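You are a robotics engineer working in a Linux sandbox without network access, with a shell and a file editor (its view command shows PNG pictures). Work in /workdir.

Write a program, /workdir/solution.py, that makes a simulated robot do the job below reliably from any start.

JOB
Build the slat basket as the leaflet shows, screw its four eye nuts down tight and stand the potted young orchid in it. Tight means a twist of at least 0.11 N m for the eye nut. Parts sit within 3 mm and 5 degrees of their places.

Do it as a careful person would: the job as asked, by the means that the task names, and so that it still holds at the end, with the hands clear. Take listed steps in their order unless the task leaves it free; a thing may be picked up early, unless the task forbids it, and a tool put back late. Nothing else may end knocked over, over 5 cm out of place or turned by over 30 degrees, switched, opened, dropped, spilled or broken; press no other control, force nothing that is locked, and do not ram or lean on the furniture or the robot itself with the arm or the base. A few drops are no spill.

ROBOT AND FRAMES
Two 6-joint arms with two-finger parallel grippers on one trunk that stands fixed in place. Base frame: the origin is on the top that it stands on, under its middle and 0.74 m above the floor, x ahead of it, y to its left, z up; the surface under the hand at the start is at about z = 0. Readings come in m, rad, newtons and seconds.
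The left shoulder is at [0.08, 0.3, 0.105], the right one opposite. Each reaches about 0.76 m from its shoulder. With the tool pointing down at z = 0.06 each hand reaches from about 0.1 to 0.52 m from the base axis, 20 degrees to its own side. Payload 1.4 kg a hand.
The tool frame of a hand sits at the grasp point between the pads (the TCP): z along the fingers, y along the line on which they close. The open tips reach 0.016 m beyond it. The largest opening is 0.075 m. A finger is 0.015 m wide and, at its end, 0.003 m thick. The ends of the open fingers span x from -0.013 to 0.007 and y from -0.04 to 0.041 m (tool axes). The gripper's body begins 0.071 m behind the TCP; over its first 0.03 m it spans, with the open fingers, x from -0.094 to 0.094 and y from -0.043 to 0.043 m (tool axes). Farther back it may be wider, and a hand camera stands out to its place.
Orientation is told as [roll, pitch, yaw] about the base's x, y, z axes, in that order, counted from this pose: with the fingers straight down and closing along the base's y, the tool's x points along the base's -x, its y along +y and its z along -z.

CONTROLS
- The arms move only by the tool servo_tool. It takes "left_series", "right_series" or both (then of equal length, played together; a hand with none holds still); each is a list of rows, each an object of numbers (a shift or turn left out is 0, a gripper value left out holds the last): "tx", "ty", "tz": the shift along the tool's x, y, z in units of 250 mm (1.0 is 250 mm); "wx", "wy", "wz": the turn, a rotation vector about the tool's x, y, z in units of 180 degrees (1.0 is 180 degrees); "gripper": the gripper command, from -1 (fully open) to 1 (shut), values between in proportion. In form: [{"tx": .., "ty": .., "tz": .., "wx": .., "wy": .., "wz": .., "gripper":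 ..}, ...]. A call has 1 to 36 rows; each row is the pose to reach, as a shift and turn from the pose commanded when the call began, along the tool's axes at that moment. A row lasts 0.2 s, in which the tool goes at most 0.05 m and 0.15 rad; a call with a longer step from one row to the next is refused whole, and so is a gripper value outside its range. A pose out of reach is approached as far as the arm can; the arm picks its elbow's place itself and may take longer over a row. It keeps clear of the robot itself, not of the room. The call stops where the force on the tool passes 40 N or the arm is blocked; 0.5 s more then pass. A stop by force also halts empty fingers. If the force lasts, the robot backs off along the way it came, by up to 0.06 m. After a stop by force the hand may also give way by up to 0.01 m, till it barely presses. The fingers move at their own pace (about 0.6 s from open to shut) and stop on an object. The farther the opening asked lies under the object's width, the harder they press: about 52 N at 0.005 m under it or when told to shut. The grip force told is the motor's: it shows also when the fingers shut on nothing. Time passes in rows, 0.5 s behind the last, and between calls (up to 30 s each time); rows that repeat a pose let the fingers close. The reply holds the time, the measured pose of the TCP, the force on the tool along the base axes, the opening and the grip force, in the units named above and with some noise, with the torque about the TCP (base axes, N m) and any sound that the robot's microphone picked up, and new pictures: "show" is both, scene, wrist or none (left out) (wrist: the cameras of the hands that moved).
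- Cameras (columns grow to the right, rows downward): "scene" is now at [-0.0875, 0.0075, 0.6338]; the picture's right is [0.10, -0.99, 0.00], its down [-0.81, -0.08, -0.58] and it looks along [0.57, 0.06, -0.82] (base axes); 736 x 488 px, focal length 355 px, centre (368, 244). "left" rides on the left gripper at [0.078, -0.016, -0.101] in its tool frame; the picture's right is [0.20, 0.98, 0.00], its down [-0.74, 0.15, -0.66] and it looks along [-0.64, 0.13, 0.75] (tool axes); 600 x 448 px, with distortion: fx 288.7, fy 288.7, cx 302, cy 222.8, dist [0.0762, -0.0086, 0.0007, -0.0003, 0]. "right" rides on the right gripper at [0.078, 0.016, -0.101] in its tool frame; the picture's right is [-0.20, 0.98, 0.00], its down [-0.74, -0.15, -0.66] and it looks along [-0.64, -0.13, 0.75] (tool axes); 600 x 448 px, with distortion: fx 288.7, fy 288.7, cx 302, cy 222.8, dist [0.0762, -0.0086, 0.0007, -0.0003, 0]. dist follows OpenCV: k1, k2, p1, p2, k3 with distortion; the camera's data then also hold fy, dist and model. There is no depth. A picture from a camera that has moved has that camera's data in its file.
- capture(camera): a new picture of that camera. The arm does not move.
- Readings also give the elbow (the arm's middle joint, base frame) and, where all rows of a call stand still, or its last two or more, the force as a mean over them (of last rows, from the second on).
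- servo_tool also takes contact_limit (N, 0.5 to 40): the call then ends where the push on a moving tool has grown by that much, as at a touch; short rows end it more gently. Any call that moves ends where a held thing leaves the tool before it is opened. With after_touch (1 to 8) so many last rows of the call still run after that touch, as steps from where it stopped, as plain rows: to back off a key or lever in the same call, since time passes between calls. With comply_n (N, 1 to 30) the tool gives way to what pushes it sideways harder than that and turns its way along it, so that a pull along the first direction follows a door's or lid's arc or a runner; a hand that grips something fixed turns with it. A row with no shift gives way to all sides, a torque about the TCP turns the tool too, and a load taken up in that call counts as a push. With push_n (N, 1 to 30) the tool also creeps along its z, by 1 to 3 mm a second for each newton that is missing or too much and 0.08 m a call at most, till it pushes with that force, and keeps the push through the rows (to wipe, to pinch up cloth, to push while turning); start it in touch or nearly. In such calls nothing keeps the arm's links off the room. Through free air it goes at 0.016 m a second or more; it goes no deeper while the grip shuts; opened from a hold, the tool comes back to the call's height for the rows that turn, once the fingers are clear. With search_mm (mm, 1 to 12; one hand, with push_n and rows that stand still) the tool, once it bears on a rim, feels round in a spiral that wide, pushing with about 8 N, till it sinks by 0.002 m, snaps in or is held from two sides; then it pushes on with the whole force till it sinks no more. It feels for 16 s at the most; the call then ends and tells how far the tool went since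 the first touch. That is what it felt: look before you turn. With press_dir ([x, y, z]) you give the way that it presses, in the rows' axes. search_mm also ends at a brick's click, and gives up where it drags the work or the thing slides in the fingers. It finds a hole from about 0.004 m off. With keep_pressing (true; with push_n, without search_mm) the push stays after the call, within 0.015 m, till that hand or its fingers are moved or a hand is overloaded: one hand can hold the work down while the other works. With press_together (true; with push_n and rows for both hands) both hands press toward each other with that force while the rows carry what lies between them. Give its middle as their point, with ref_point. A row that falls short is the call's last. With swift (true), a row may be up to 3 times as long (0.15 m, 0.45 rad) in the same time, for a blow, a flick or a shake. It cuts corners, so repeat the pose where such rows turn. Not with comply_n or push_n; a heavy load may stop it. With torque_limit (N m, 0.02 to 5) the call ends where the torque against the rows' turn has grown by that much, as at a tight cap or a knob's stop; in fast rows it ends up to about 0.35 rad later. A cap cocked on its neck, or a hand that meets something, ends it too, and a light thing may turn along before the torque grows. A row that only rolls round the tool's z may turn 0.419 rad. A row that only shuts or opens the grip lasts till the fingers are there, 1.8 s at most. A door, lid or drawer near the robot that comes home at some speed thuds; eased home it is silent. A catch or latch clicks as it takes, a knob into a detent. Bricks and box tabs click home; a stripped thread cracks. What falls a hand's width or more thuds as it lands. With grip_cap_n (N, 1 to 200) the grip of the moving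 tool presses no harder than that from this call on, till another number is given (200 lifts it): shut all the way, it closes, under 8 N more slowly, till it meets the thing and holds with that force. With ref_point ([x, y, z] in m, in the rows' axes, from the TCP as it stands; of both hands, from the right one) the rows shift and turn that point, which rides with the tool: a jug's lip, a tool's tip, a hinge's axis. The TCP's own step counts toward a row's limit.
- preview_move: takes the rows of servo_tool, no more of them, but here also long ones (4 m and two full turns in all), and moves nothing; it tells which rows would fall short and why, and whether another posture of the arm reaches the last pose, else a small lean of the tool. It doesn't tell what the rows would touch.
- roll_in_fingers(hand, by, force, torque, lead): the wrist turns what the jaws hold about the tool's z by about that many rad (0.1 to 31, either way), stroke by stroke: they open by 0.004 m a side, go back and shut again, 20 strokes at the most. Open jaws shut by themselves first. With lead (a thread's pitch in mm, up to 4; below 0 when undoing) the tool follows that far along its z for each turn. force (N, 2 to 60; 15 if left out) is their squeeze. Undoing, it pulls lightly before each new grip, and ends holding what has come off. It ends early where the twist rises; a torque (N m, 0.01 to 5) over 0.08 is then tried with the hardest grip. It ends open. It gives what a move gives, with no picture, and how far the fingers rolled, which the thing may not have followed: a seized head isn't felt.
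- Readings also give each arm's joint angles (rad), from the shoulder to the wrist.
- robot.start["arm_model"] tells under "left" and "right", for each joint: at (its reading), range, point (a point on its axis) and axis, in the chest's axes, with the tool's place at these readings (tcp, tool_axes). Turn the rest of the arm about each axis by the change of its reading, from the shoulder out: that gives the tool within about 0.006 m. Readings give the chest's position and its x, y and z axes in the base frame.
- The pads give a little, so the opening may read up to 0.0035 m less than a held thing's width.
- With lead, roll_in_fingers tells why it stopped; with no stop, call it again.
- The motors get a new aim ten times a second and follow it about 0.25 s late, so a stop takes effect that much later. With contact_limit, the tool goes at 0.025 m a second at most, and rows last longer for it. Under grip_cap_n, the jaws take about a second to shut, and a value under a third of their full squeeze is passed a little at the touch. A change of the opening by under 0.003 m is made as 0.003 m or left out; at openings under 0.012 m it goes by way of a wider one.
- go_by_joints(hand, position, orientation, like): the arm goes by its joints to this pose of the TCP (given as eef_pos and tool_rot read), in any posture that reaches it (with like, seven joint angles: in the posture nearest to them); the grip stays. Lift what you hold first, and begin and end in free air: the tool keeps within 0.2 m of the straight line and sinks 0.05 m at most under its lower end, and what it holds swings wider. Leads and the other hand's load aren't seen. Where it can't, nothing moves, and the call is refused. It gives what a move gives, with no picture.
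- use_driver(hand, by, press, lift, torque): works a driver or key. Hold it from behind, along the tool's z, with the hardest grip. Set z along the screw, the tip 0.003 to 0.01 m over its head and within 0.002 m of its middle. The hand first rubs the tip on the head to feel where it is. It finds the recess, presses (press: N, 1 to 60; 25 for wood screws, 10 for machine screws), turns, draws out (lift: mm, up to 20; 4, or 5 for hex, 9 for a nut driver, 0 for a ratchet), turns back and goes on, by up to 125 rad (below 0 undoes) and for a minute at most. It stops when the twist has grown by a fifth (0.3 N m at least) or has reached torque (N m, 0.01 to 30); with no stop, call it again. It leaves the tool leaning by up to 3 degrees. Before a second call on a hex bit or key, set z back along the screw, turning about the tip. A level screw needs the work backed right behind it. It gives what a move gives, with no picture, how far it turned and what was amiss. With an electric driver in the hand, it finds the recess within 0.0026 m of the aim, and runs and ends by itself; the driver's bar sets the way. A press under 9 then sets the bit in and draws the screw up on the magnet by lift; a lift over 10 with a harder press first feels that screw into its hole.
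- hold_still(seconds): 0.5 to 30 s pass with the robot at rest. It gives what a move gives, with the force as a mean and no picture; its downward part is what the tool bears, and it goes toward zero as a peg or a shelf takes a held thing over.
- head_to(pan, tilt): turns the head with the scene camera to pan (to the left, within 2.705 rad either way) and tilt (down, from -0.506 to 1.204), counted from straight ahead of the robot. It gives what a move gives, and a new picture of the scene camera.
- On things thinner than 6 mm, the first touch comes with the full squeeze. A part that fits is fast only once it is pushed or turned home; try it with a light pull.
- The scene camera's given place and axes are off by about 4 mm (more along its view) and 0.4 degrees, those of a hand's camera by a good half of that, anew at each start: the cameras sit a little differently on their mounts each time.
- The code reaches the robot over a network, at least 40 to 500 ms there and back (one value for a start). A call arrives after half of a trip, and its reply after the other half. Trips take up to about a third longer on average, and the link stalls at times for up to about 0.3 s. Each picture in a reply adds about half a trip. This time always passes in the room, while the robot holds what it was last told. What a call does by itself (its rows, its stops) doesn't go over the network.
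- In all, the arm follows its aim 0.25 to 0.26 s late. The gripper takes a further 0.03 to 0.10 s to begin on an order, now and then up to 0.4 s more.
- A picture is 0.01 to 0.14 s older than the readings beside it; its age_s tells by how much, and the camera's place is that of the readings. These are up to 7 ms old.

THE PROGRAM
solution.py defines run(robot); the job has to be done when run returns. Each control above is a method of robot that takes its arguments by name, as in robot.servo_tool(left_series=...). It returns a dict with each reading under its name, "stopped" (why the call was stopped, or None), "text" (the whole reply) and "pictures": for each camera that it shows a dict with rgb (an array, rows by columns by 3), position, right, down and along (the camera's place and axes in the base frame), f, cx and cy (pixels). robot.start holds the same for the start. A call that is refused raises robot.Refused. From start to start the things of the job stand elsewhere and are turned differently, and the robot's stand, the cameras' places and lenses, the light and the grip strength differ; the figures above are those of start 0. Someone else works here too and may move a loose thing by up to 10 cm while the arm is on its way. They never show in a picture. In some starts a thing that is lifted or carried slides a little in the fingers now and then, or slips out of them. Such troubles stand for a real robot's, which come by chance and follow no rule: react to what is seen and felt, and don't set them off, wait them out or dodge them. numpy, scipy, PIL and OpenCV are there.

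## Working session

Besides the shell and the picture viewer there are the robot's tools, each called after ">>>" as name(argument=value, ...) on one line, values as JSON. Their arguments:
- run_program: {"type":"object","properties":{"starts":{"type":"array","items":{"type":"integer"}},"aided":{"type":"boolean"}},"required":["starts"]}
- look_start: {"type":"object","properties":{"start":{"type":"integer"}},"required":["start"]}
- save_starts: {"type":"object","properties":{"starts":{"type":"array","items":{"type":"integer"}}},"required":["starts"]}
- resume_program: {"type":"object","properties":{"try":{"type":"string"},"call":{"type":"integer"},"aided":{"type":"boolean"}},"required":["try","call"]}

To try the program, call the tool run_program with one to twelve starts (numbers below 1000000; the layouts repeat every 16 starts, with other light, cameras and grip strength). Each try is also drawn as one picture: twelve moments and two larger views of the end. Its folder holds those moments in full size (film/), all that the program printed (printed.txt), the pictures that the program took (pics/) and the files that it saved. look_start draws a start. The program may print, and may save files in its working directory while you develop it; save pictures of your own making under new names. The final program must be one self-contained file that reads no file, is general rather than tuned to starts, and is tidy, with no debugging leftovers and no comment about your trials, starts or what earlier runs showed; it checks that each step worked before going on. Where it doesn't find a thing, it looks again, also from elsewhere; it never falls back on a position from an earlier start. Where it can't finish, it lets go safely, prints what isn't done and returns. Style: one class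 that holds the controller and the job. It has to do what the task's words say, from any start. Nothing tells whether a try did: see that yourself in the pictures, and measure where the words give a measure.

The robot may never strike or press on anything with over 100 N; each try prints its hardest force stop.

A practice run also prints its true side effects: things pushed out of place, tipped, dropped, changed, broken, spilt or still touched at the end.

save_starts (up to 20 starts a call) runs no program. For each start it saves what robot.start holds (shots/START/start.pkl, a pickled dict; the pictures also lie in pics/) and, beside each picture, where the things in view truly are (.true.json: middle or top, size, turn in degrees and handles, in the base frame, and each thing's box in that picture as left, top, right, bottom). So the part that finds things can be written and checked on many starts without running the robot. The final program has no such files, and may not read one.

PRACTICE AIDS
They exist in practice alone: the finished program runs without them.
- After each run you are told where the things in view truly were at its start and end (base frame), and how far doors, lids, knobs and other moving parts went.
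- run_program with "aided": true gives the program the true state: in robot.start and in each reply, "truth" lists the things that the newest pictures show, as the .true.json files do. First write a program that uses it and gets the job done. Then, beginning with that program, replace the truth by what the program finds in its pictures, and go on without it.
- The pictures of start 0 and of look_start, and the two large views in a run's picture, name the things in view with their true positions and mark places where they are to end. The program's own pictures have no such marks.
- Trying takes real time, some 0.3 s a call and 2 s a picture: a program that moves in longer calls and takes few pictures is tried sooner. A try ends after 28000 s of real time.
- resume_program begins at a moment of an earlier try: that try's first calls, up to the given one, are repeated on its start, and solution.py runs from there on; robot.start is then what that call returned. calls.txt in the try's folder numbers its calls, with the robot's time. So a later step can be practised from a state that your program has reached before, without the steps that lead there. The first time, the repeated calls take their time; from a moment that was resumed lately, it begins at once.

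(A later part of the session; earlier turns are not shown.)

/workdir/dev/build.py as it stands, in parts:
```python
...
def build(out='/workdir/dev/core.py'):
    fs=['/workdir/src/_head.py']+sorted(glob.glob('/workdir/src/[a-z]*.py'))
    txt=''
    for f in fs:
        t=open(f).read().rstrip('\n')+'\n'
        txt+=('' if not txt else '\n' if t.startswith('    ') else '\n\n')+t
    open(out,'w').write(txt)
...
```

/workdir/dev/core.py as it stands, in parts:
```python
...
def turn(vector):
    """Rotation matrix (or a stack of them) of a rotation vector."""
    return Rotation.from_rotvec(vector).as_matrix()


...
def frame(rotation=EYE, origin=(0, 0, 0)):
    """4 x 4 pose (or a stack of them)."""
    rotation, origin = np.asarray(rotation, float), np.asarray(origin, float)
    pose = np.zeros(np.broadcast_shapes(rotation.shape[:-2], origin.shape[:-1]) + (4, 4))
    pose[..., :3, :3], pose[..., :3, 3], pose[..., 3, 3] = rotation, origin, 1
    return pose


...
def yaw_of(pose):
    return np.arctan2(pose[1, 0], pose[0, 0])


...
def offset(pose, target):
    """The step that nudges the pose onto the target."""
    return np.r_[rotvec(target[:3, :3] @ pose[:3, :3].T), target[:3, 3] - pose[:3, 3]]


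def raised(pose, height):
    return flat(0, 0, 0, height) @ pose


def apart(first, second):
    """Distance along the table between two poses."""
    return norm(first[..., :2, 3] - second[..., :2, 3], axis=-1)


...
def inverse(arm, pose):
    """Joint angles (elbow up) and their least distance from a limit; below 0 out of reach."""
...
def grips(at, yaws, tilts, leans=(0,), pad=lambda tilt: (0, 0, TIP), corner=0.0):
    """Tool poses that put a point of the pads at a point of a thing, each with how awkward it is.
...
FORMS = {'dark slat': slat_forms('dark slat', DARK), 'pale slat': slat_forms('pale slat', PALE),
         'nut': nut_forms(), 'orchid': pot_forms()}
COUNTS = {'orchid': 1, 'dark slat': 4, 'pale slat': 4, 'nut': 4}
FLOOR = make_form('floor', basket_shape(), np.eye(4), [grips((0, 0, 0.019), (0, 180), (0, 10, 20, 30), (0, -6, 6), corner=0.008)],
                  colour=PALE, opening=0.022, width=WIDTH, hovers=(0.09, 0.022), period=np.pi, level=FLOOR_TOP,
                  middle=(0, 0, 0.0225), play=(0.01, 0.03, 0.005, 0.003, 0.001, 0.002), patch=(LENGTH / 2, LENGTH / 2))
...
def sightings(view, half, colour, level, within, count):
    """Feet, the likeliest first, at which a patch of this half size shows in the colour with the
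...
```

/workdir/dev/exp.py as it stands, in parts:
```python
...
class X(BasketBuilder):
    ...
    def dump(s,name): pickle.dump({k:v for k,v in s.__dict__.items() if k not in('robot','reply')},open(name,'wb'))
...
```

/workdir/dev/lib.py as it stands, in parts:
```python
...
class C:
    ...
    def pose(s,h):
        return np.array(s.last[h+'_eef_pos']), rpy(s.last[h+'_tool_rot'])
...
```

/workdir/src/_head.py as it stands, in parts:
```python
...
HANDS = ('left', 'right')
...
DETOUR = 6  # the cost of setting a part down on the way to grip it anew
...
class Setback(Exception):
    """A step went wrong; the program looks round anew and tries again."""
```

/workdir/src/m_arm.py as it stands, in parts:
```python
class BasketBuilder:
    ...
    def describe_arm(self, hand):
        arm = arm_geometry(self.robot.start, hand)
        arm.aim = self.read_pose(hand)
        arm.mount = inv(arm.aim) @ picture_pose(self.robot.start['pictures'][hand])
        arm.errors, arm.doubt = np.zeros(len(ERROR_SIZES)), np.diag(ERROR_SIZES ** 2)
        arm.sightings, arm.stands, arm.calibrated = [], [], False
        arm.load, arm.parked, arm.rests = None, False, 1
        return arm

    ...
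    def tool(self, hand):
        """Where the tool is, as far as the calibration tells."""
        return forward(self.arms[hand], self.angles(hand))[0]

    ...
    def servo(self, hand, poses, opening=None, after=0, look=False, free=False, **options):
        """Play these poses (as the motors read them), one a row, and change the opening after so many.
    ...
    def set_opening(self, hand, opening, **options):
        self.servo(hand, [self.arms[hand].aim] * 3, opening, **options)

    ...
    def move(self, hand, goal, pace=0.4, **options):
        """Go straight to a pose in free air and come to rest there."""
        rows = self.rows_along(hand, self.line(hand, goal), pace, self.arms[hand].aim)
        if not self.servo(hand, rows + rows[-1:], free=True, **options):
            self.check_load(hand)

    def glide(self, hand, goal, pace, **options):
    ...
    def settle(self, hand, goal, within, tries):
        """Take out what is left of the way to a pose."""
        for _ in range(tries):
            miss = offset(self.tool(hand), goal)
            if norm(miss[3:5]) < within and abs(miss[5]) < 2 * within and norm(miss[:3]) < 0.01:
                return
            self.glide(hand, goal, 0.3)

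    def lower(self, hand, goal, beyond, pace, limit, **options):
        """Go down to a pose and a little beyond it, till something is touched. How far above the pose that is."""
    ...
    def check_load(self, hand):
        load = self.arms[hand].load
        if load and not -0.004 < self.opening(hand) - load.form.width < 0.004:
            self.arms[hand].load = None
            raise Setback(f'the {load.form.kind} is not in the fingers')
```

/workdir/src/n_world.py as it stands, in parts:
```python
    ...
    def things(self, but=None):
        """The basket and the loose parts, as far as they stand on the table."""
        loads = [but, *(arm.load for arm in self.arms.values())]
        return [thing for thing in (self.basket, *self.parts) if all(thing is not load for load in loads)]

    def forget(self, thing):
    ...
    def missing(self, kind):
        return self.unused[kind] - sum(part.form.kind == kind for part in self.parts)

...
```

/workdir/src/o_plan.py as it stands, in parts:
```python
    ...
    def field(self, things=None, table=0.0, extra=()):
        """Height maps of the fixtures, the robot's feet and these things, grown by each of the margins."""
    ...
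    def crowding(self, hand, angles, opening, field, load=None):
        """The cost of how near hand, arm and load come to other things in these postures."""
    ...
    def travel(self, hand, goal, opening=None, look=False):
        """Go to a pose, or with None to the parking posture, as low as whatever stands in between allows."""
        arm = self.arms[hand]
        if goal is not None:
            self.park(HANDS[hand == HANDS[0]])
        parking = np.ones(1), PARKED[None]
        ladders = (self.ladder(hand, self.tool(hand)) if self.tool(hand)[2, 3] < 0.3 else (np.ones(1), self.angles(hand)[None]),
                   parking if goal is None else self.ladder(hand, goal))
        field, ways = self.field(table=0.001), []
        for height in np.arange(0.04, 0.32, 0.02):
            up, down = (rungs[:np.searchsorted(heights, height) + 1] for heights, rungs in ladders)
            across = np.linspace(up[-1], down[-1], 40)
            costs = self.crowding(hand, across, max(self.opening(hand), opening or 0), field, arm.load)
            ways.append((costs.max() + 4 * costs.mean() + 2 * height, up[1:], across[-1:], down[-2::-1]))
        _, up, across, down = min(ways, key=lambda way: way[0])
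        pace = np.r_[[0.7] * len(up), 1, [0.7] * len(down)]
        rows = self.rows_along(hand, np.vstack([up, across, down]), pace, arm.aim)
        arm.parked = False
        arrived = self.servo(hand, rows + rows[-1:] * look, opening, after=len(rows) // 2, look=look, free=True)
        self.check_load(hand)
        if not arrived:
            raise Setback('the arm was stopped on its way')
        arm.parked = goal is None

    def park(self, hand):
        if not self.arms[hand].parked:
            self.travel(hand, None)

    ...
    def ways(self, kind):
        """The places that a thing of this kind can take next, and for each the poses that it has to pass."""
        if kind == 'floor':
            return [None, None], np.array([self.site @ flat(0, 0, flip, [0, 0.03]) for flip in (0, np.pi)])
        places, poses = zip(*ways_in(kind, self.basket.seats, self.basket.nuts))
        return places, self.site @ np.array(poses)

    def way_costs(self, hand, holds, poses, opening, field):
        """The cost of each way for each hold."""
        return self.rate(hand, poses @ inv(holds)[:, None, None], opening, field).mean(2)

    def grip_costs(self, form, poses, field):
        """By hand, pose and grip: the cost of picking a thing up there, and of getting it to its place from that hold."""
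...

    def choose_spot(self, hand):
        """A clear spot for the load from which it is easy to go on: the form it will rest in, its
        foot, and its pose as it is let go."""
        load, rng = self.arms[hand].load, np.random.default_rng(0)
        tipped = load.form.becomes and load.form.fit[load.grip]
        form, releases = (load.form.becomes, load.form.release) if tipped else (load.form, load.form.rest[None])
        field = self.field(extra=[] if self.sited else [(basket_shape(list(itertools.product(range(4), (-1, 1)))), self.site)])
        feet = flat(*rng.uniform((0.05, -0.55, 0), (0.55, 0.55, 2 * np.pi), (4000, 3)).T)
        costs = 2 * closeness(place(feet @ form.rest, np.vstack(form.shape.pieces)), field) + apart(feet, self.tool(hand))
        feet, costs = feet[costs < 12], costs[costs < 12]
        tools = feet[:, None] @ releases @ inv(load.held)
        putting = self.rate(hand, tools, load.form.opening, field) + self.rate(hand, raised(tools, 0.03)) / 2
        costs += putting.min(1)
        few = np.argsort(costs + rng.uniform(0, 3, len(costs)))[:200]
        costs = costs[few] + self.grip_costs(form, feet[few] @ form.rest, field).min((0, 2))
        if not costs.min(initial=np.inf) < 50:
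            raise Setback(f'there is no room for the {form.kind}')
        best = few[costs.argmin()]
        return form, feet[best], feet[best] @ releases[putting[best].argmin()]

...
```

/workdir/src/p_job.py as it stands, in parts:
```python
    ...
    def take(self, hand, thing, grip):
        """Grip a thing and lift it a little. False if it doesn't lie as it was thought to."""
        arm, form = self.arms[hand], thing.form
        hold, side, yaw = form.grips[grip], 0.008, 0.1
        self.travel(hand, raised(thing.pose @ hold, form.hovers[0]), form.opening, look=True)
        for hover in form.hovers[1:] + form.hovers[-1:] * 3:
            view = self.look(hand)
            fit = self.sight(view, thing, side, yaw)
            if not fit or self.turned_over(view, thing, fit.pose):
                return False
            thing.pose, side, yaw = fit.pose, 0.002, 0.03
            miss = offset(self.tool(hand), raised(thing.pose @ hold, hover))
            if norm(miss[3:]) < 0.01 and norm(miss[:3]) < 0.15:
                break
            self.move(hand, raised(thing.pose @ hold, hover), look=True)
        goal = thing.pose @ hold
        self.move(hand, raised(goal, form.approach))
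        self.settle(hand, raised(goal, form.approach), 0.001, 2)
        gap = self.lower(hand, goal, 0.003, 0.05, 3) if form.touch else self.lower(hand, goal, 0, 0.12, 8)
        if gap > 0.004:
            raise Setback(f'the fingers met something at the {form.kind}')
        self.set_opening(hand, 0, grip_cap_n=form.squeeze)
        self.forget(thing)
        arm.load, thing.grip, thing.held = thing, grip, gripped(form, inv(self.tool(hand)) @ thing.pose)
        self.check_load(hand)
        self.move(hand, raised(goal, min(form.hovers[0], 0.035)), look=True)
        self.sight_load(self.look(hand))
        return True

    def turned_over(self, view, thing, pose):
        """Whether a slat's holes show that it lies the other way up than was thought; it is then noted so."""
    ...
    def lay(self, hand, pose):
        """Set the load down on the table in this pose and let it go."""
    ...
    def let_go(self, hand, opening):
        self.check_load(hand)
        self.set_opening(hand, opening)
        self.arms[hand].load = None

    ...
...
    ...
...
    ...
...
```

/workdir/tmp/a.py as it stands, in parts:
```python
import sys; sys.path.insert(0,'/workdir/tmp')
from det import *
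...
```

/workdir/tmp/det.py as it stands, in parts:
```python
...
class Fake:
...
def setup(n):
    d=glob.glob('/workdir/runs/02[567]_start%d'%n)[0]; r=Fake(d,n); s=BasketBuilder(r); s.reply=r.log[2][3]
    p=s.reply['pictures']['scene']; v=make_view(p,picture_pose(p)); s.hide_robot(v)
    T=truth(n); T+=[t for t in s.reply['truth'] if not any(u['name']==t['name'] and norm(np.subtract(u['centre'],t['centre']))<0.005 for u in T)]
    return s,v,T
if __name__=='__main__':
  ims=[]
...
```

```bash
        part = self.arms[hand].load
        form, foot, release = self.choose_spot(hand)
        self.lay(hand, release)
        part.form, part.pose = form, foot @ form.rest
        self.parts.append(part)

    # ------------------------------------------------------------ the steps of the job

    def set_up_floor(self):
        """Clear a site that both arms reach and stand the basket's floor on it."""
        basket = self.basket
        if self.site is None:
            self.site = self.choose_site()
        turned = abs(wrap(yaw_of(self.site) - yaw_of(basket.pose), np.pi))
        if apart(self.site, basket.pose) < 0.012 and turned < 0.15:
            self.site, self.sited = basket.pose, True
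        elif self.in_the_way(self.site):
            self.put_down(self.pick_up(lambda: self.in_the_way(self.site)))
        else:
            hand = self.pick_up(lambda: [basket])
            poses = self.ways('floor')[1]
            costs = self.way_costs(hand, basket.held[None], poses, FLOOR.opening, self.field())[0]
            _, pose, _ = (None, poses[costs.argmin(), 0], None) if costs.min() < 2 * DETOUR else self.choose_spot(hand)
            self.lay(hand, pose)
            basket.pose = pose
            for arm in self.arms.values():
                arm.calibrated = False
            self.calibrate(hand)

    def add(self, kind):
        """Bring a part into the basket, or a step nearer to that."""
        hand = self.pick_up(lambda: [part for part in self.parts if part.form.kind == kind])
        load, (places, poses) = self.arms[hand].load, self.ways(kind)
        costs = self.way_costs(hand, load.held[None], poses, load.form.width + 0.012, self.field(self.parts))[0]
        if load.form.becomes or not load.form.fit[load.grip] or costs.min() > 2 * DETOUR:
            return self.put_down(hand)
        install = {'nut': self.mount_nut, 'orchid': self.stand_orchid}.get(kind, self.thread_slat)
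        install(hand, places[costs.argmin()], inv(self.site) @ poses[costs.argmin(), 0])
        self.unused[kind] -= 1
        self.basket.shape = basket_shape(self.basket.seats, self.basket.nuts)

    def compare(self, hand):
        """Find the load and the basket in the hand's view. Tells the basket's pose as seen, and the load's in its frame."""
        view = self.look(hand)
        self.sight_load(view)
        fit = self.sight(view, self.basket, 0.003, 0.03)
        if not fit:
            raise Setback('the basket is not where it was seen')
        self.site = self.basket.pose = grounded(fit.pose)
        return fit.pose, inv(fit.pose) @ view.tool @ self.arms[hand].load.held

    def bring_over(self, hand, pose):
        """Carry the load to a pose in the basket's frame, and tell the basket's pose as seen from there."""
        load = self.arms[hand].load
        self.travel(hand, self.basket.pose @ raised(pose, 0.004) @ inv(load.held), look=True)
        for _ in range(3):
            basket, found = self.compare(hand)
            miss = offset(found, pose)
            if norm(miss[3:5]) < 0.002 and norm(miss[:3]) < 0.03:
                break
            self.move(hand, basket @ pose @ inv(load.held), look=True)
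        return basket

    def onto_rods(self, hand, pose, holes, entered, pace, limit):
        """Lower the load, which has holes in its underside, onto the rods' tips until they have entered
        to under a height. Its pose (in the basket's frame) has these holes on the table. Tells the basket's pose."""
        load = self.arms[hand].load
        basket = self.bring_over(hand, raised(pose, ROD_TOP + 0.007))
        for _ in range(8):
            def over(height):
                return basket @ raised(pose, height) @ inv(load.held)

            self.settle(hand, over(ROD_TOP + 0.003), 0.0005, 2)
            self.glide(hand, over(ROD_TOP - 0.011), pace, contact_limit=limit, look=True)
            basket, found = self.compare(hand)
            misses = place(found, holes) - place(pose, holes)
            if misses[:, 2].max() < entered and norm(misses[:, :2], axis=1).max() < 0.0025:
                return basket
            self.glide(hand, raised(self.tool(hand), ROD_TOP + 0.003 - misses[:, 2].min()), 0.2)
        raise Setback(f'the {load.form.kind} does not go onto the rods')

    def thread_slat(self, hand, seat, pose):
        """Slide the held slat down two rods into its seat."""
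        load, holes = self.arms[hand].load, np.array([(-SPAN, 0, -LAYER), (SPAN, 0, -LAYER)]) / 2
        basket = self.onto_rods(hand, raised(pose, LAYER / 2 - pose[2, 3]), holes, ROD_TOP - 0.004, 0.1, 5)
        gap = self.lower(hand, basket @ pose @ inv(load.held), 0, 0.2, 10)
        if gap > 0.004:
            raise Setback('the slat sticks on the rods')
        self.set_opening(hand, 0.03)
        self.arms[hand].load = None
        self.basket.seats.append(seat)

    def mount_nut(self, hand, rod, pose):
        """Set the held nut on a rod's tip and screw it down."""
        self.onto_rods(hand, raised(pose, -pose[2, 3]), np.zeros((1, 3)), ROD_TOP - 0.001, 0.05, 4)
        self.screw(hand)
        self.basket.nuts.append(rod)

    def screw(self, hand):
        """Turn the held nut down by half turns until it is tight. The hand bears on it while it turns,
        or the basket would turn along."""
        arm, load = self.arms[hand], self.arms[hand].load
        nut = self.tool(hand) @ load.held
        axis, angle, turned, wringing, firm = raised(grounded(nut), nut[2, 3]), 0.0, 0.0, False, 0

        def sweep(begin, end, step, lift=0.0):
            angles = np.linspace(begin, end, 2 + int(abs(end - begin) / step))[1:]
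            tools = axis @ flat(0, 0, -angles, lift - (turned + angles) * THREAD / (2 * np.pi)) @ inv(load.held)
            return list(forward(arm, self.motor_angles(hand, inverse(arm, tools)[0]))[0])

        for _ in range(40):
            push = 24 if wringing else 20 if turned > np.pi else 10
            end = angle + 0.12 if wringing else np.pi
            rows = sweep(angle, end, 0.04 if wringing else 0.2 if turned > 8 * np.pi else 0.32)
            rows = [arm.aim] * 2 + rows + rows[-1:] * (3 if wringing else 0)
            seated = not self.servo(hand, rows, push_n=push, **({} if wringing else {'torque_limit': 0.15}))
            self.check_load(hand)
            twist = self.reply[hand + '_wrist_torque'][2]
            angle = end + wrap(yaw_of(axis) - yaw_of(self.tool(hand) @ load.held) - end) if seated else end
            firm += wringing and twist > 0.75 * TIGHT
            done = wringing and twist > TIGHT or firm > 2
            wringing = seated or twist > TIGHT / 2
            if done or angle > np.pi + (0.3 if wringing else -0.3):
                sunk = 0 if seated else push / STIFFNESS
                arm.aim = raised(arm.aim, -sunk)
                back = [] if done else sweep(angle, angle - np.pi, 0.42)
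                self.servo(hand, [raised(arm.aim, sunk)] * 2 + back, 0.038, swift=True)
                arm.aim, arm.rests = self.read_pose(hand), 1
                if done:
                    arm.load = None
                    return
                angle, turned = angle - np.pi, turned + np.pi
                self.servo(hand, sweep(angle, angle, 1) * 3, 0)
                self.check_load(hand)
            if turned > 22 * np.pi:
                break
        raise Setback('the nut does not come tight')

    def stand_orchid(self, hand, _, pose):
        """Lower the held pot onto the middle of the basket's floor."""
        pot = self.arms[hand].load
        for height in (0.1, 0.012, 0.012):
            basket = self.bring_over(hand, raised(pose, height))
            if height > 0.012:
                self.move(hand, basket @ raised(pose, 0.012) @ inv(pot.held), look=True)
                basket, _ = self.compare(hand)
            goal = basket @ pose @ inv(pot.held)
            self.settle(hand, raised(goal, 0.005), 0.0006, 3)
            if self.lower(hand, goal, 0.005, 0.04, 3) > 0.004:
                raise Setback('something lies under the orchid')
            self.let_go(hand, 0.066)
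            self.move(hand, raised(goal, 0.03), look=True)
            view, pot.pose = self.look(hand), basket @ pose
            fits = self.sight(view, pot, 0.002, 0.001), self.sight(view, self.basket, 0.002, 0.02)
            if all(fits) and apart(fits[0].pose, fits[1].pose) < 0.0018:
                return
            return

    # ------------------------------------------------------------ the whole job

    def next_step(self):
        """What has to be done next, as a method with its arguments; None when all is done."""
        if not self.sited:
            return self.set_up_floor,
        if len(self.basket.seats) < 8:
            return self.add, layer_kind(len(self.basket.seats) // 2)
        return next(((self.add, kind) for kind in ('nut', 'orchid') if self.unused[kind]), None)

    def empty_hands(self):
        for hand, arm in self.arms.items():
            if arm.load:
                self.put_down(hand)

    def build(self):
        self.fixtures = np.zeros(GRID.shape[:2], np.float32)
        upset, setbacks = True, 0
        for _ in range(100):
            try:
                if upset:
                    self.empty_hands()
                    self.survey()
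                upset, step = False, self.next_step()
                if not step:
                    break
                step[0](*step[1:])
            except (Setback, self.robot.Refused) as trouble:
                print(f'Setback: {trouble}.')
                upset, setbacks = True, setbacks + 1
                if setbacks > 15:
                    break
        for hand in HANDS:
            self.park(hand)


def run(robot):
    BasketBuilder(robot).build()
EOF
```

```text
(no output)
```

```bash
cd /workdir; python3 - <<'EOF'
p='src/_head.py'; t=open(p).read()
t=t.replace("TIGHT = ","STIFFNESS = 5000  # N for each m that the aim lies beyond what the tool touches\nTIGHT = ")
open(p,'w').write(t)
p='src/m_arm.py'; t=open(p).read()
t=t.replace("""        if not self.servo(hand, rows + rows[-1:], free=True, **options):
            self.check_load(hand)
""","""        self.arrive(hand, rows + rows[-1:], **options)

    def arrive(self, hand, rows, **options):
        arrived = self.servo(hand, rows, free=True, **options)
        self.check_load(hand)
        if not arrived:
            raise Setback('the arm was stopped on its way')
""")
open(p,'w').write(t)
p='src/o_plan.py'; t=open(p).read()
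t=t.replace("""        arrived = self.servo(hand, rows + rows[-1:] * look, opening, after=len(rows) // 2, look=look, free=True)
        self.check_load(hand)
        if not arrived:
            raise Setback('the arm was stopped on its way')
""","""        self.arrive(hand, rows + rows[-1:] * look, opening=opening, after=len(rows) // 2, look=look)
""")
t=t.replace('''    def choose_spot(self''','''    def choose_way(self, hand):
        """The place that the load is to take and its pose there (in the site's frame); None if the
        hand can't get it there from this hold."""
        load = self.arms[hand].load
        if load.form.becomes or not load.form.fit[load.grip]:
            return None
        places, poses = self.ways(load.form.kind)
        costs = self.way_costs(hand, load.held[None], poses, load.form.width + 0.012, self.field(self.parts))[0]
        return (places[costs.argmin()], inv(self.site) @ poses[costs.argmin(), 0]) if costs.min() < 2 * DETOUR else None

    def choose_spot(self''')
open(p,'w').write(t)
p='src/n_world.py'; t=open(p).read()
t=t.replace("return [thing for thing in (self.basket, *self.parts) if all(thing is not load for load in loads)]",
"return [thing for thing in (self.basket, *self.parts)\n                if thing.pose is not None and all(thing is not load for load in loads)]")
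open(p,'w').write(t)
p='src/p_job.py'; t=open(p).read()
t=t.replace('''        goal = thing.pose @ hold
        self.move(hand, raised(goal, form.approach))
        self.settle(hand, raised(goal, form.approach), 0.001, 2)
''','''        self.grasp(hand, thing, grip)
        return True

    def grasp(self, hand, thing, grip):
        """From just above a thing, grip it and lift it a little."""
        arm, form = self.arms[hand], thing.form
        goal = thing.pose @ form.grips[grip]
        self.move(hand, raised(goal, 0.013))
        self.settle(hand, raised(goal, 0.013), 0.0012, 2)
''')
t=t.replace('''        self.sight_load(self.look(hand))
        return True

    def turned_over''','''        self.sight_load(self.look(hand))

    def turned_over''')
t=t.replace("""        arm, form = self.arms[hand], thing.form
        hold, side, yaw = form.grips[grip], 0.008, 0.1""","""        form = thing.form
        hold, side, yaw = form.grips[grip], 0.008, 0.1""")
t=t.replace("""        part.form, part.pose = form, foot @ form.rest
        self.parts.append(part)
""","""        part.form, part.pose = form, foot @ form.rest
        if part is not self.basket:
            self.parts.append(part)
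""")
a=t.index("            poses = self.ways('floor')[1]"); b=t.index("            for arm in self.arms.values():\n                arm.calibrated")
t=t[:a]+'''            way = self.choose_way(hand)
            if way:
                self.lay(hand, self.site @ way[1])
                basket.pose = self.site @ way[1]
            else:
                self.put_down(hand)
'''+t[b:]
a=t.index("        load, (places, poses) = self.arms"); b=t.index("        self.unused[kind] -= 1")
t=t[:a]+'''        way = self.choose_way(hand)
        if not way:
            return self.put_down(hand)
        {'nut': self.mount_nut, 'orchid': self.stand_orchid}.get(kind, self.thread_slat)(hand, *way)
'''+t[b:]
t=t.replace('''    def compare(self, hand):''','''    def compare(self, hand, doubt=0.002):''').replace("self.sight(view, self.basket, 0.003, 0.03)","self.sight(view, self.basket, doubt, 10 * doubt)")
t=t.replace('''        for _ in range(3):
            basket, found = self.compare(hand)
''','''        for doubt in (0.006, 0.002, 0.002):
            basket, found = self.compare(hand, doubt)
''')
t=t.replace('''        for _ in range(8):
            def over(height):
                return basket @ raised(pose, height) @ inv(load.held)

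''','''
        def over(height):
            return basket @ raised(pose, height) @ inv(load.held)

        for _ in range(8):
''')
t=t.replace("self.servo(hand, [raised(arm.aim, sunk)] * 2 + back, 0.038, swift=True)","self.servo(hand, [raised(arm.aim, sunk)] * 2 + back, 0.038, after=1, swift=True)")
a=t.index("        for height in (0.1, 0.012"); b=t.index("    # ------------------------------------------------------------ the whole job")
t=t[:a]+'''        basket = self.bring_over(hand, raised(pose, 0.1))
        for tries_left in (2, 1, 0):
            self.move(hand, basket @ raised(pose, 0.012) @ inv(pot.held), look=True)
            basket, _ = self.compare(hand)
            goal = basket @ pose @ inv(pot.held)
            self.settle(hand, raised(goal, 0.005), 0.0006, 3)
            if self.lower(hand, goal, 0.005, 0.04, 3) > 0.004:
                raise Setback('something lies under the orchid')
            self.let_go(hand, 0.068)
            self.move(hand, raised(goal, 0.03), look=True)
            view, pot.pose = self.look(hand), basket @ pose
            fits = self.sight(view, pot, 0.002, 0.001), self.sight(view, self.basket, 0.002, 0.02)
            if not all(fits) or apart(fits[0].pose, fits[1].pose) < 0.0018 or not tries_left:
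                return
            pot.pose = fits[0].pose
            self.grasp(hand, pot, pot.grip)

'''+t[b:]
t=t.replace('''            if arm.load:
                self.put_down(hand)
''','''            if arm.load:
                self.put_down(hand)
            elif self.opening(hand) < FLOOR.opening:
                self.set_opening(hand, FLOOR.opening)
''')
open(p,'w').write(t)
EOF
python3 dev/build.py
cat > tmp/mock.py <<'EOF'
import sys; sys.path.insert(0,'/workdir/tmp')
from det import *
import core
class R:
    class Refused(Exception): pass
class M(BasketBuilder):
    t=0; calls=0; pics=0; verbose=False
    def __init__(s,n):
        d=glob.glob('/workdir/runs/02[567]_start%d'%n)[0]; r=Fake(d,n); r.Refused=R.Refused
        s.cmd={}; s.w={h:0.075 for h in HANDS}; s.pic=r.log[2][3]['pictures']['scene']; s.logs=[]; s.worst=0
        super().__init__(r); s.cmd={h:s.arms[h].aim for h in HANDS}; s.n=n
    def read_pose(s,h): return s.cmd[h] if h in s.cmd else super().read_pose(h)
    def opening(s,h): return s.arms[h].load.form.width if s.arms[h].load else s.w[h]
    def call(s,control,**kw):
        s.calls+=1; s.pics+=kw.get('show')=='wrist'
        if control=='head_to': return {'pictures':{'scene':s.pic}}
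        for h in HANDS:
            if h+'_series' in kw:
                last=np.eye(4); rows=kw[h+'_series']; assert len(rows)<=36
                for r in rows:
                    T=frame(turn(np.pi*np.array([r['wx'],r['wy'],r['wz']])),0.25*np.array([r['tx'],r['ty'],r['tz']])); e=offset(last,T); last=T
                    k=3 if kw.get('swift') else 1
                    assert norm(e[3:])<=0.05*k and norm(e[:3])<=(0.419 if 'push_n' in kw else 0.15*k),(e,kw.keys())
                    m=inverse(s.arms[h],s.cmd[h]@T)[1]
                    if m<0.0: s.logs.append('LIMIT%.2f'%m)
                    if 'gripper' in r: s.w[h]=(1-r['gripper'])*0.0375
                s.cmd[h]=s.cmd[h]@T; s.t+=0.2*len(rows)+0.8
        tight='push_n' in kw and 'torque_limit' not in kw
        s.strokes=getattr(s,'strokes',0)+('torque_limit' in kw)
        s.reply={'stopped':'x' if 'torque_limit' in kw and s.strokes%13==0 else None,'text':'','left_wrist_torque':[0,0,0.3*tight],'right_wrist_torque':[0,0,0.3*tight]}; return s.reply
    def look(s,h): return SimpleNamespace(hand=h,tool=s.tool(h))
    def sight(s,v,thing,*a): return SimpleNamespace(pose=thing.pose)
    def sight_load(s,v): return True
    def learn_errors(s,v,f): s.arms[v.hand].sightings.append(0)
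    def search(s,h): s.logs.append('search')
    def survey(s):
        f='/workdir/tmp/surv%d.pkl'%s.n
        if s.basket.pose is not None: raise RuntimeError('second survey '+' '.join(s.logs))
        if os.path.exists(f):
            for h in HANDS: s.park(h)
            s.basket.pose,P,s.fixtures=pickle.load(open(f,'rb')); s.parts=[SimpleNamespace(form=FORMS[k][i],shape=FORMS[k][i].shape,pose=p) for k,i,p in P]
        else:
            super().survey(); pickle.dump((s.basket.pose,[(p.form.kind,[f is p.form for f in FORMS[p.form.kind]].index(True),p.pose) for p in s.parts],s.fixtures),open(f,'wb'))
        for k in COUNTS:
            if s.missing(k): s.logs.append('missing '+k)
    def arrive(s,h,rows,**kw):
        if 'after' in kw and s.basket.pose is not None:
            a=inverse(s.arms[h],np.array(rows))[0]; c=s.crowding(h,a,s.opening(h),s.field(),s.arms[h].load)
            if c[2:].max(initial=0)>6: s.logs.append('CROWD%.0f@%d/%d'%(c[2:].max(),c[2:].argmax()+2,len(c)))
        super().arrive(h,rows,**kw)
    def choose_grip(s,things):
        h,t,g=super().choose_grip(things); c=s.grip_costs(t.form,t.pose[None],s.field(s.things(but=t)))[HANDS.index(h),0,g]
        if s.arms[h].calibrated: s.logs.append('%s:%s%s%.1f'%(h[0].upper(),t.form.kind[0],'~' if t.form.becomes else '',c)+('' if t.form.fit[g] else '*'))
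        return h,t,g
    def put_down(s,h):
        p=s.arms[h].load; super().put_down(h); s.logs.append('v(%.2f,%.2f)'%tuple(p.pose[:2,3]))
    def choose_site(s):
        t0=time.time(); S=super().choose_site(); s.logs.append('site(%.2f,%.2f,%.0f;%.1fs)'%(*S[:2,3],np.degrees(yaw_of(S)),time.time()-t0)); return S
    def onto_rods(s,h,pose,holes,entered,pace,limit): return super().onto_rods(h,pose,holes,0.09,pace,limit)
if __name__=='__main__':
  for n in map(int,sys.argv[1:]):
    t0=time.time(); s=M(n)
    try: s.build()
    except RuntimeError as e: print('FAIL')
    print(n,'cpu %.0f sim %.0f calls %d pics %d'%(time.time()-t0,s.t,s.calls,s.pics),' '.join(s.logs))
EOF
timeout 550 python3 tmp/mock.py 17 19
```

```text
17 cpu 81 sim 1786 calls 1032 pics 318 site(0.20,0.00,163;15.7s) L:d0.4 L:d0.5 R:p0.6 R:p0.7 L:d0.8 L:d0.8 R:p1.6 R:p2.1 R:n5.7 L:n~6.7 v(0.34,0.11) L:n0.7 L:n~6.5 v(0.32,0.38) L:n0.8 L:n~13.7* v(0.41,0.07) R:n~6.8 v(0.45,0.08) R:n6.4* v(0.47,-0.01) R:n6.3* v(0.47,-0.01) R:n6.3* v(0.47,-0.01) R:n6.3* v(0.47,-0.01) R:n6.3* v(0.47,-0.01) R:n6.3* v(0.47,-0.01) R:n6.3* v(0.47,-0.01) R:n6.3* v(0.47,-0.01) R:n6.3* v(0.47,-0.01) R:n6.3* v(0.47,-0.01) R:n6.3* v(0.47,-0.01) R:n6.3* v(0.47,-0.01) R:n6.3* v(0.47,-0.01) R:n6.3* v(0.47,-0.01) R:n6.3* v(0.47,-0.01) R:n6.3* v(0.47,-0.01) R:n6.3* v(0.47,-0.01) R:n6.3* v(0.47,-0.01) R:n6.3* v(0.47,-0.01) R:n6.3* v(0.47,-0.01) R:n6.3* v(0.47,-0.01) R:n6.3* v(0.47,-0.01) R:n6.3* v(0.47,-0.01) R:n6.3* v(0.47,-0.01) R:n6.3* v(0.47,-0.01) R:n6.3* v(0.47,-0.01) R:n6.3* v(0.47,-0.01) R:n6.3* v(0.47,-0.01) R:n6.3* v(0.47,-0.01) R:n6.3* v(0.47,-0.01) R:n6.3* v(0.47,-0.01) R:n6.3* v(0.47,-0.01) R:n6.3* v(0.47,-0.01) R:n6.3* v(0.47,-0.01) R:n6.3* v(0.47,-0.01) R:n6.3* v(0.47,-0.01) R:n6.3* v(0.47,-0.01) R:n6.3* v(0.47,-0.01) R:n6.3*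 v(0.47,-0.01) R:n6.3* v(0.47,-0.01) R:n6.3* v(0.47,-0.01) R:n6.3* v(0.47,-0.01) R:n6.3* v(0.47,-0.01) R:n6.3* v(0.47,-0.01) R:n6.3* v(0.47,-0.01) R:n6.3* v(0.47,-0.01) R:n6.3* v(0.47,-0.01) R:n6.3* v(0.47,-0.01) R:n6.3* v(0.47,-0.01) R:n6.3* v(0.47,-0.01) R:n6.3* v(0.47,-0.01) R:n6.3* v(0.47,-0.01) R:n6.3* v(0.47,-0.01) R:n6.3* v(0.47,-0.01) R:n6.3* v(0.47,-0.01) R:n6.3* v(0.47,-0.01) R:n6.3* v(0.47,-0.01) R:n6.3* v(0.47,-0.01) R:n6.3* v(0.47,-0.01) R:n6.3* v(0.47,-0.01) R:n6.3* v(0.47,-0.01) R:n6.3* v(0.47,-0.01) R:n6.3* v(0.47,-0.01) R:n6.3* v(0.47,-0.01) R:n6.3* v(0.47,-0.01) R:n6.3* v(0.47,-0.01) R:n6.3* v(0.47,-0.01) R:n6.3* v(0.47,-0.01) R:n6.3* v(0.47,-0.01) R:n6.3* v(0.47,-0.01) R:n6.3* v(0.47,-0.01) R:n6.3* v(0.47,-0.01) R:n6.3* v(0.47,-0.01) R:n6.3* v(0.47,-0.01) R:n6.3* v(0.47,-0.01) R:n6.3* v(0.47,-0.01) R:n6.3* v(0.47,-0.01) R:n6.3* v(0.47,-0.01) R:n6.3* v(0.47,-0.01) R:n6.3* v(0.47,-0.01) R:n6.3* v(0.47,-0.01) R:n6.3* v(0.47,-0.01) R:n6.3* v(0.47,-0.01) R:n6.3* v(0.47,-0.01)
19 cpu 77 sim 1707 calls 997 pics 321 site(0.16,-0.06,75;17.4s) R:f0.5 L:d0.5 L:d1.2 R:p0.7 R:p0.4 L:d1.3 R:d1.9 R:p1.5 R:p0.8 R:n~12.2* v(0.36,-0.18) R:n~6.4 v(0.33,-0.22) R:n0.6 R:n~12.2* v(0.32,-0.04) R:n~6.4 v(0.32,-0.22) R:n0.7 R:n~12.4* v(0.27,0.08) R:n~6.5 v(0.28,0.08) R:n6.3* v(0.28,0.08) R:n6.3* v(0.28,0.08) R:n6.3* v(0.28,0.08) R:n6.3* v(0.28,0.08) R:n6.3* v(0.28,0.08) R:n6.3* v(0.28,0.08) R:n6.3* v(0.28,0.08) R:n6.3* v(0.28,0.08) R:n6.3* v(0.28,0.08) R:n6.3* v(0.28,0.08) R:n6.3* v(0.28,0.08) R:n6.3* v(0.28,0.08) R:n6.3* v(0.28,0.08) R:n6.3* v(0.28,0.08) R:n6.3* v(0.28,0.08) R:n6.3* v(0.28,0.08) R:n6.3* v(0.28,0.08) R:n6.3* v(0.28,0.08) R:n6.3* v(0.28,0.08) R:n6.3* v(0.28,0.08) R:n6.3* v(0.28,0.08) R:n6.3* v(0.28,0.08) R:n6.3* v(0.28,0.08) R:n6.3* v(0.28,0.08) R:n6.3* v(0.28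,0.08) R:n6.3* v(0.28,0.08) R:n6.3* v(0.28,0.08) R:n6.3* v(0.28,0.08) R:n6.3* v(0.28,0.08) R:n6.3* v(0.28,0.08) R:n6.3* v(0.28,0.08) R:n6.3* v(0.28,0.08) R:n6.3* v(0.28,0.08) R:n6.3* v(0.28,0.08) R:n6.3* v(0.28,0.08) R:n6.3* v(0.28,0.08) R:n6.3* v(0.28,0.08) R:n6.3* v(0.28,0.08) R:n6.3* v(0.28,0.08) R:n6.3* v(0.28,0.08) R:n6.3* v(0.28,0.08) R:n6.3* v(0.28,0.08) R:n6.3* v(0.28,0.08) R:n6.3* v(0.28,0.08) R:n6.3* v(0.28,0.08) R:n6.3* v(0.28,0.08) R:n6.3* v(0.28,0.08) R:n6.3* v(0.28,0.08) R:n6.3* v(0.28,0.08) R:n6.3* v(0.28,0.08) R:n6.3* v(0.28,0.08) R:n6.3* v(0.28,0.08) R:n6.3* v(0.28,0.08) R:n6.3* v(0.28,0.08) R:n6.3* v(0.28,0.08) R:n6.3* v(0.28,0.08) R:n6.3* v(0.28,0.08) R:n6.3* v(0.28,0.08) R:n6.3* v(0.28,0.08) R:n6.3* v(0.28,0.08) R:n6.3* v(0.28,0.08) R:n6.3* v(0.28,0.08) R:n6.3* v(0.28,0.08) R:n6.3* v(0.28,0.08) R:n6.3* v(0.28,0.08) R:n6.3* v(0.28,0.08) R:n6.3* v(0.28,0.08) R:n6.3* v(0.28,0.08) R:n6.3* v(0.28,0.08) R:n6.3* v(0.28,0.08) R:n6.3* v(0.28,0.08) R:n6.3* v(0.28,0.08) R:n6.3* v(0.28,0.08) R:n6.3* v(0.28,0.08) R:n6.3* v(0.28,0.08) R:n6.3* v(0.28,0.08) R:n6.3* v(0.28,0.08) R:n6.3* v(0.28,0.08) R:n6.3* v(0.28,0.08) R:n6.3* v(0.28,0.08) R:n6.3* v(0.28,0.08) R:n6.3* v(0.28,0.08)
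```

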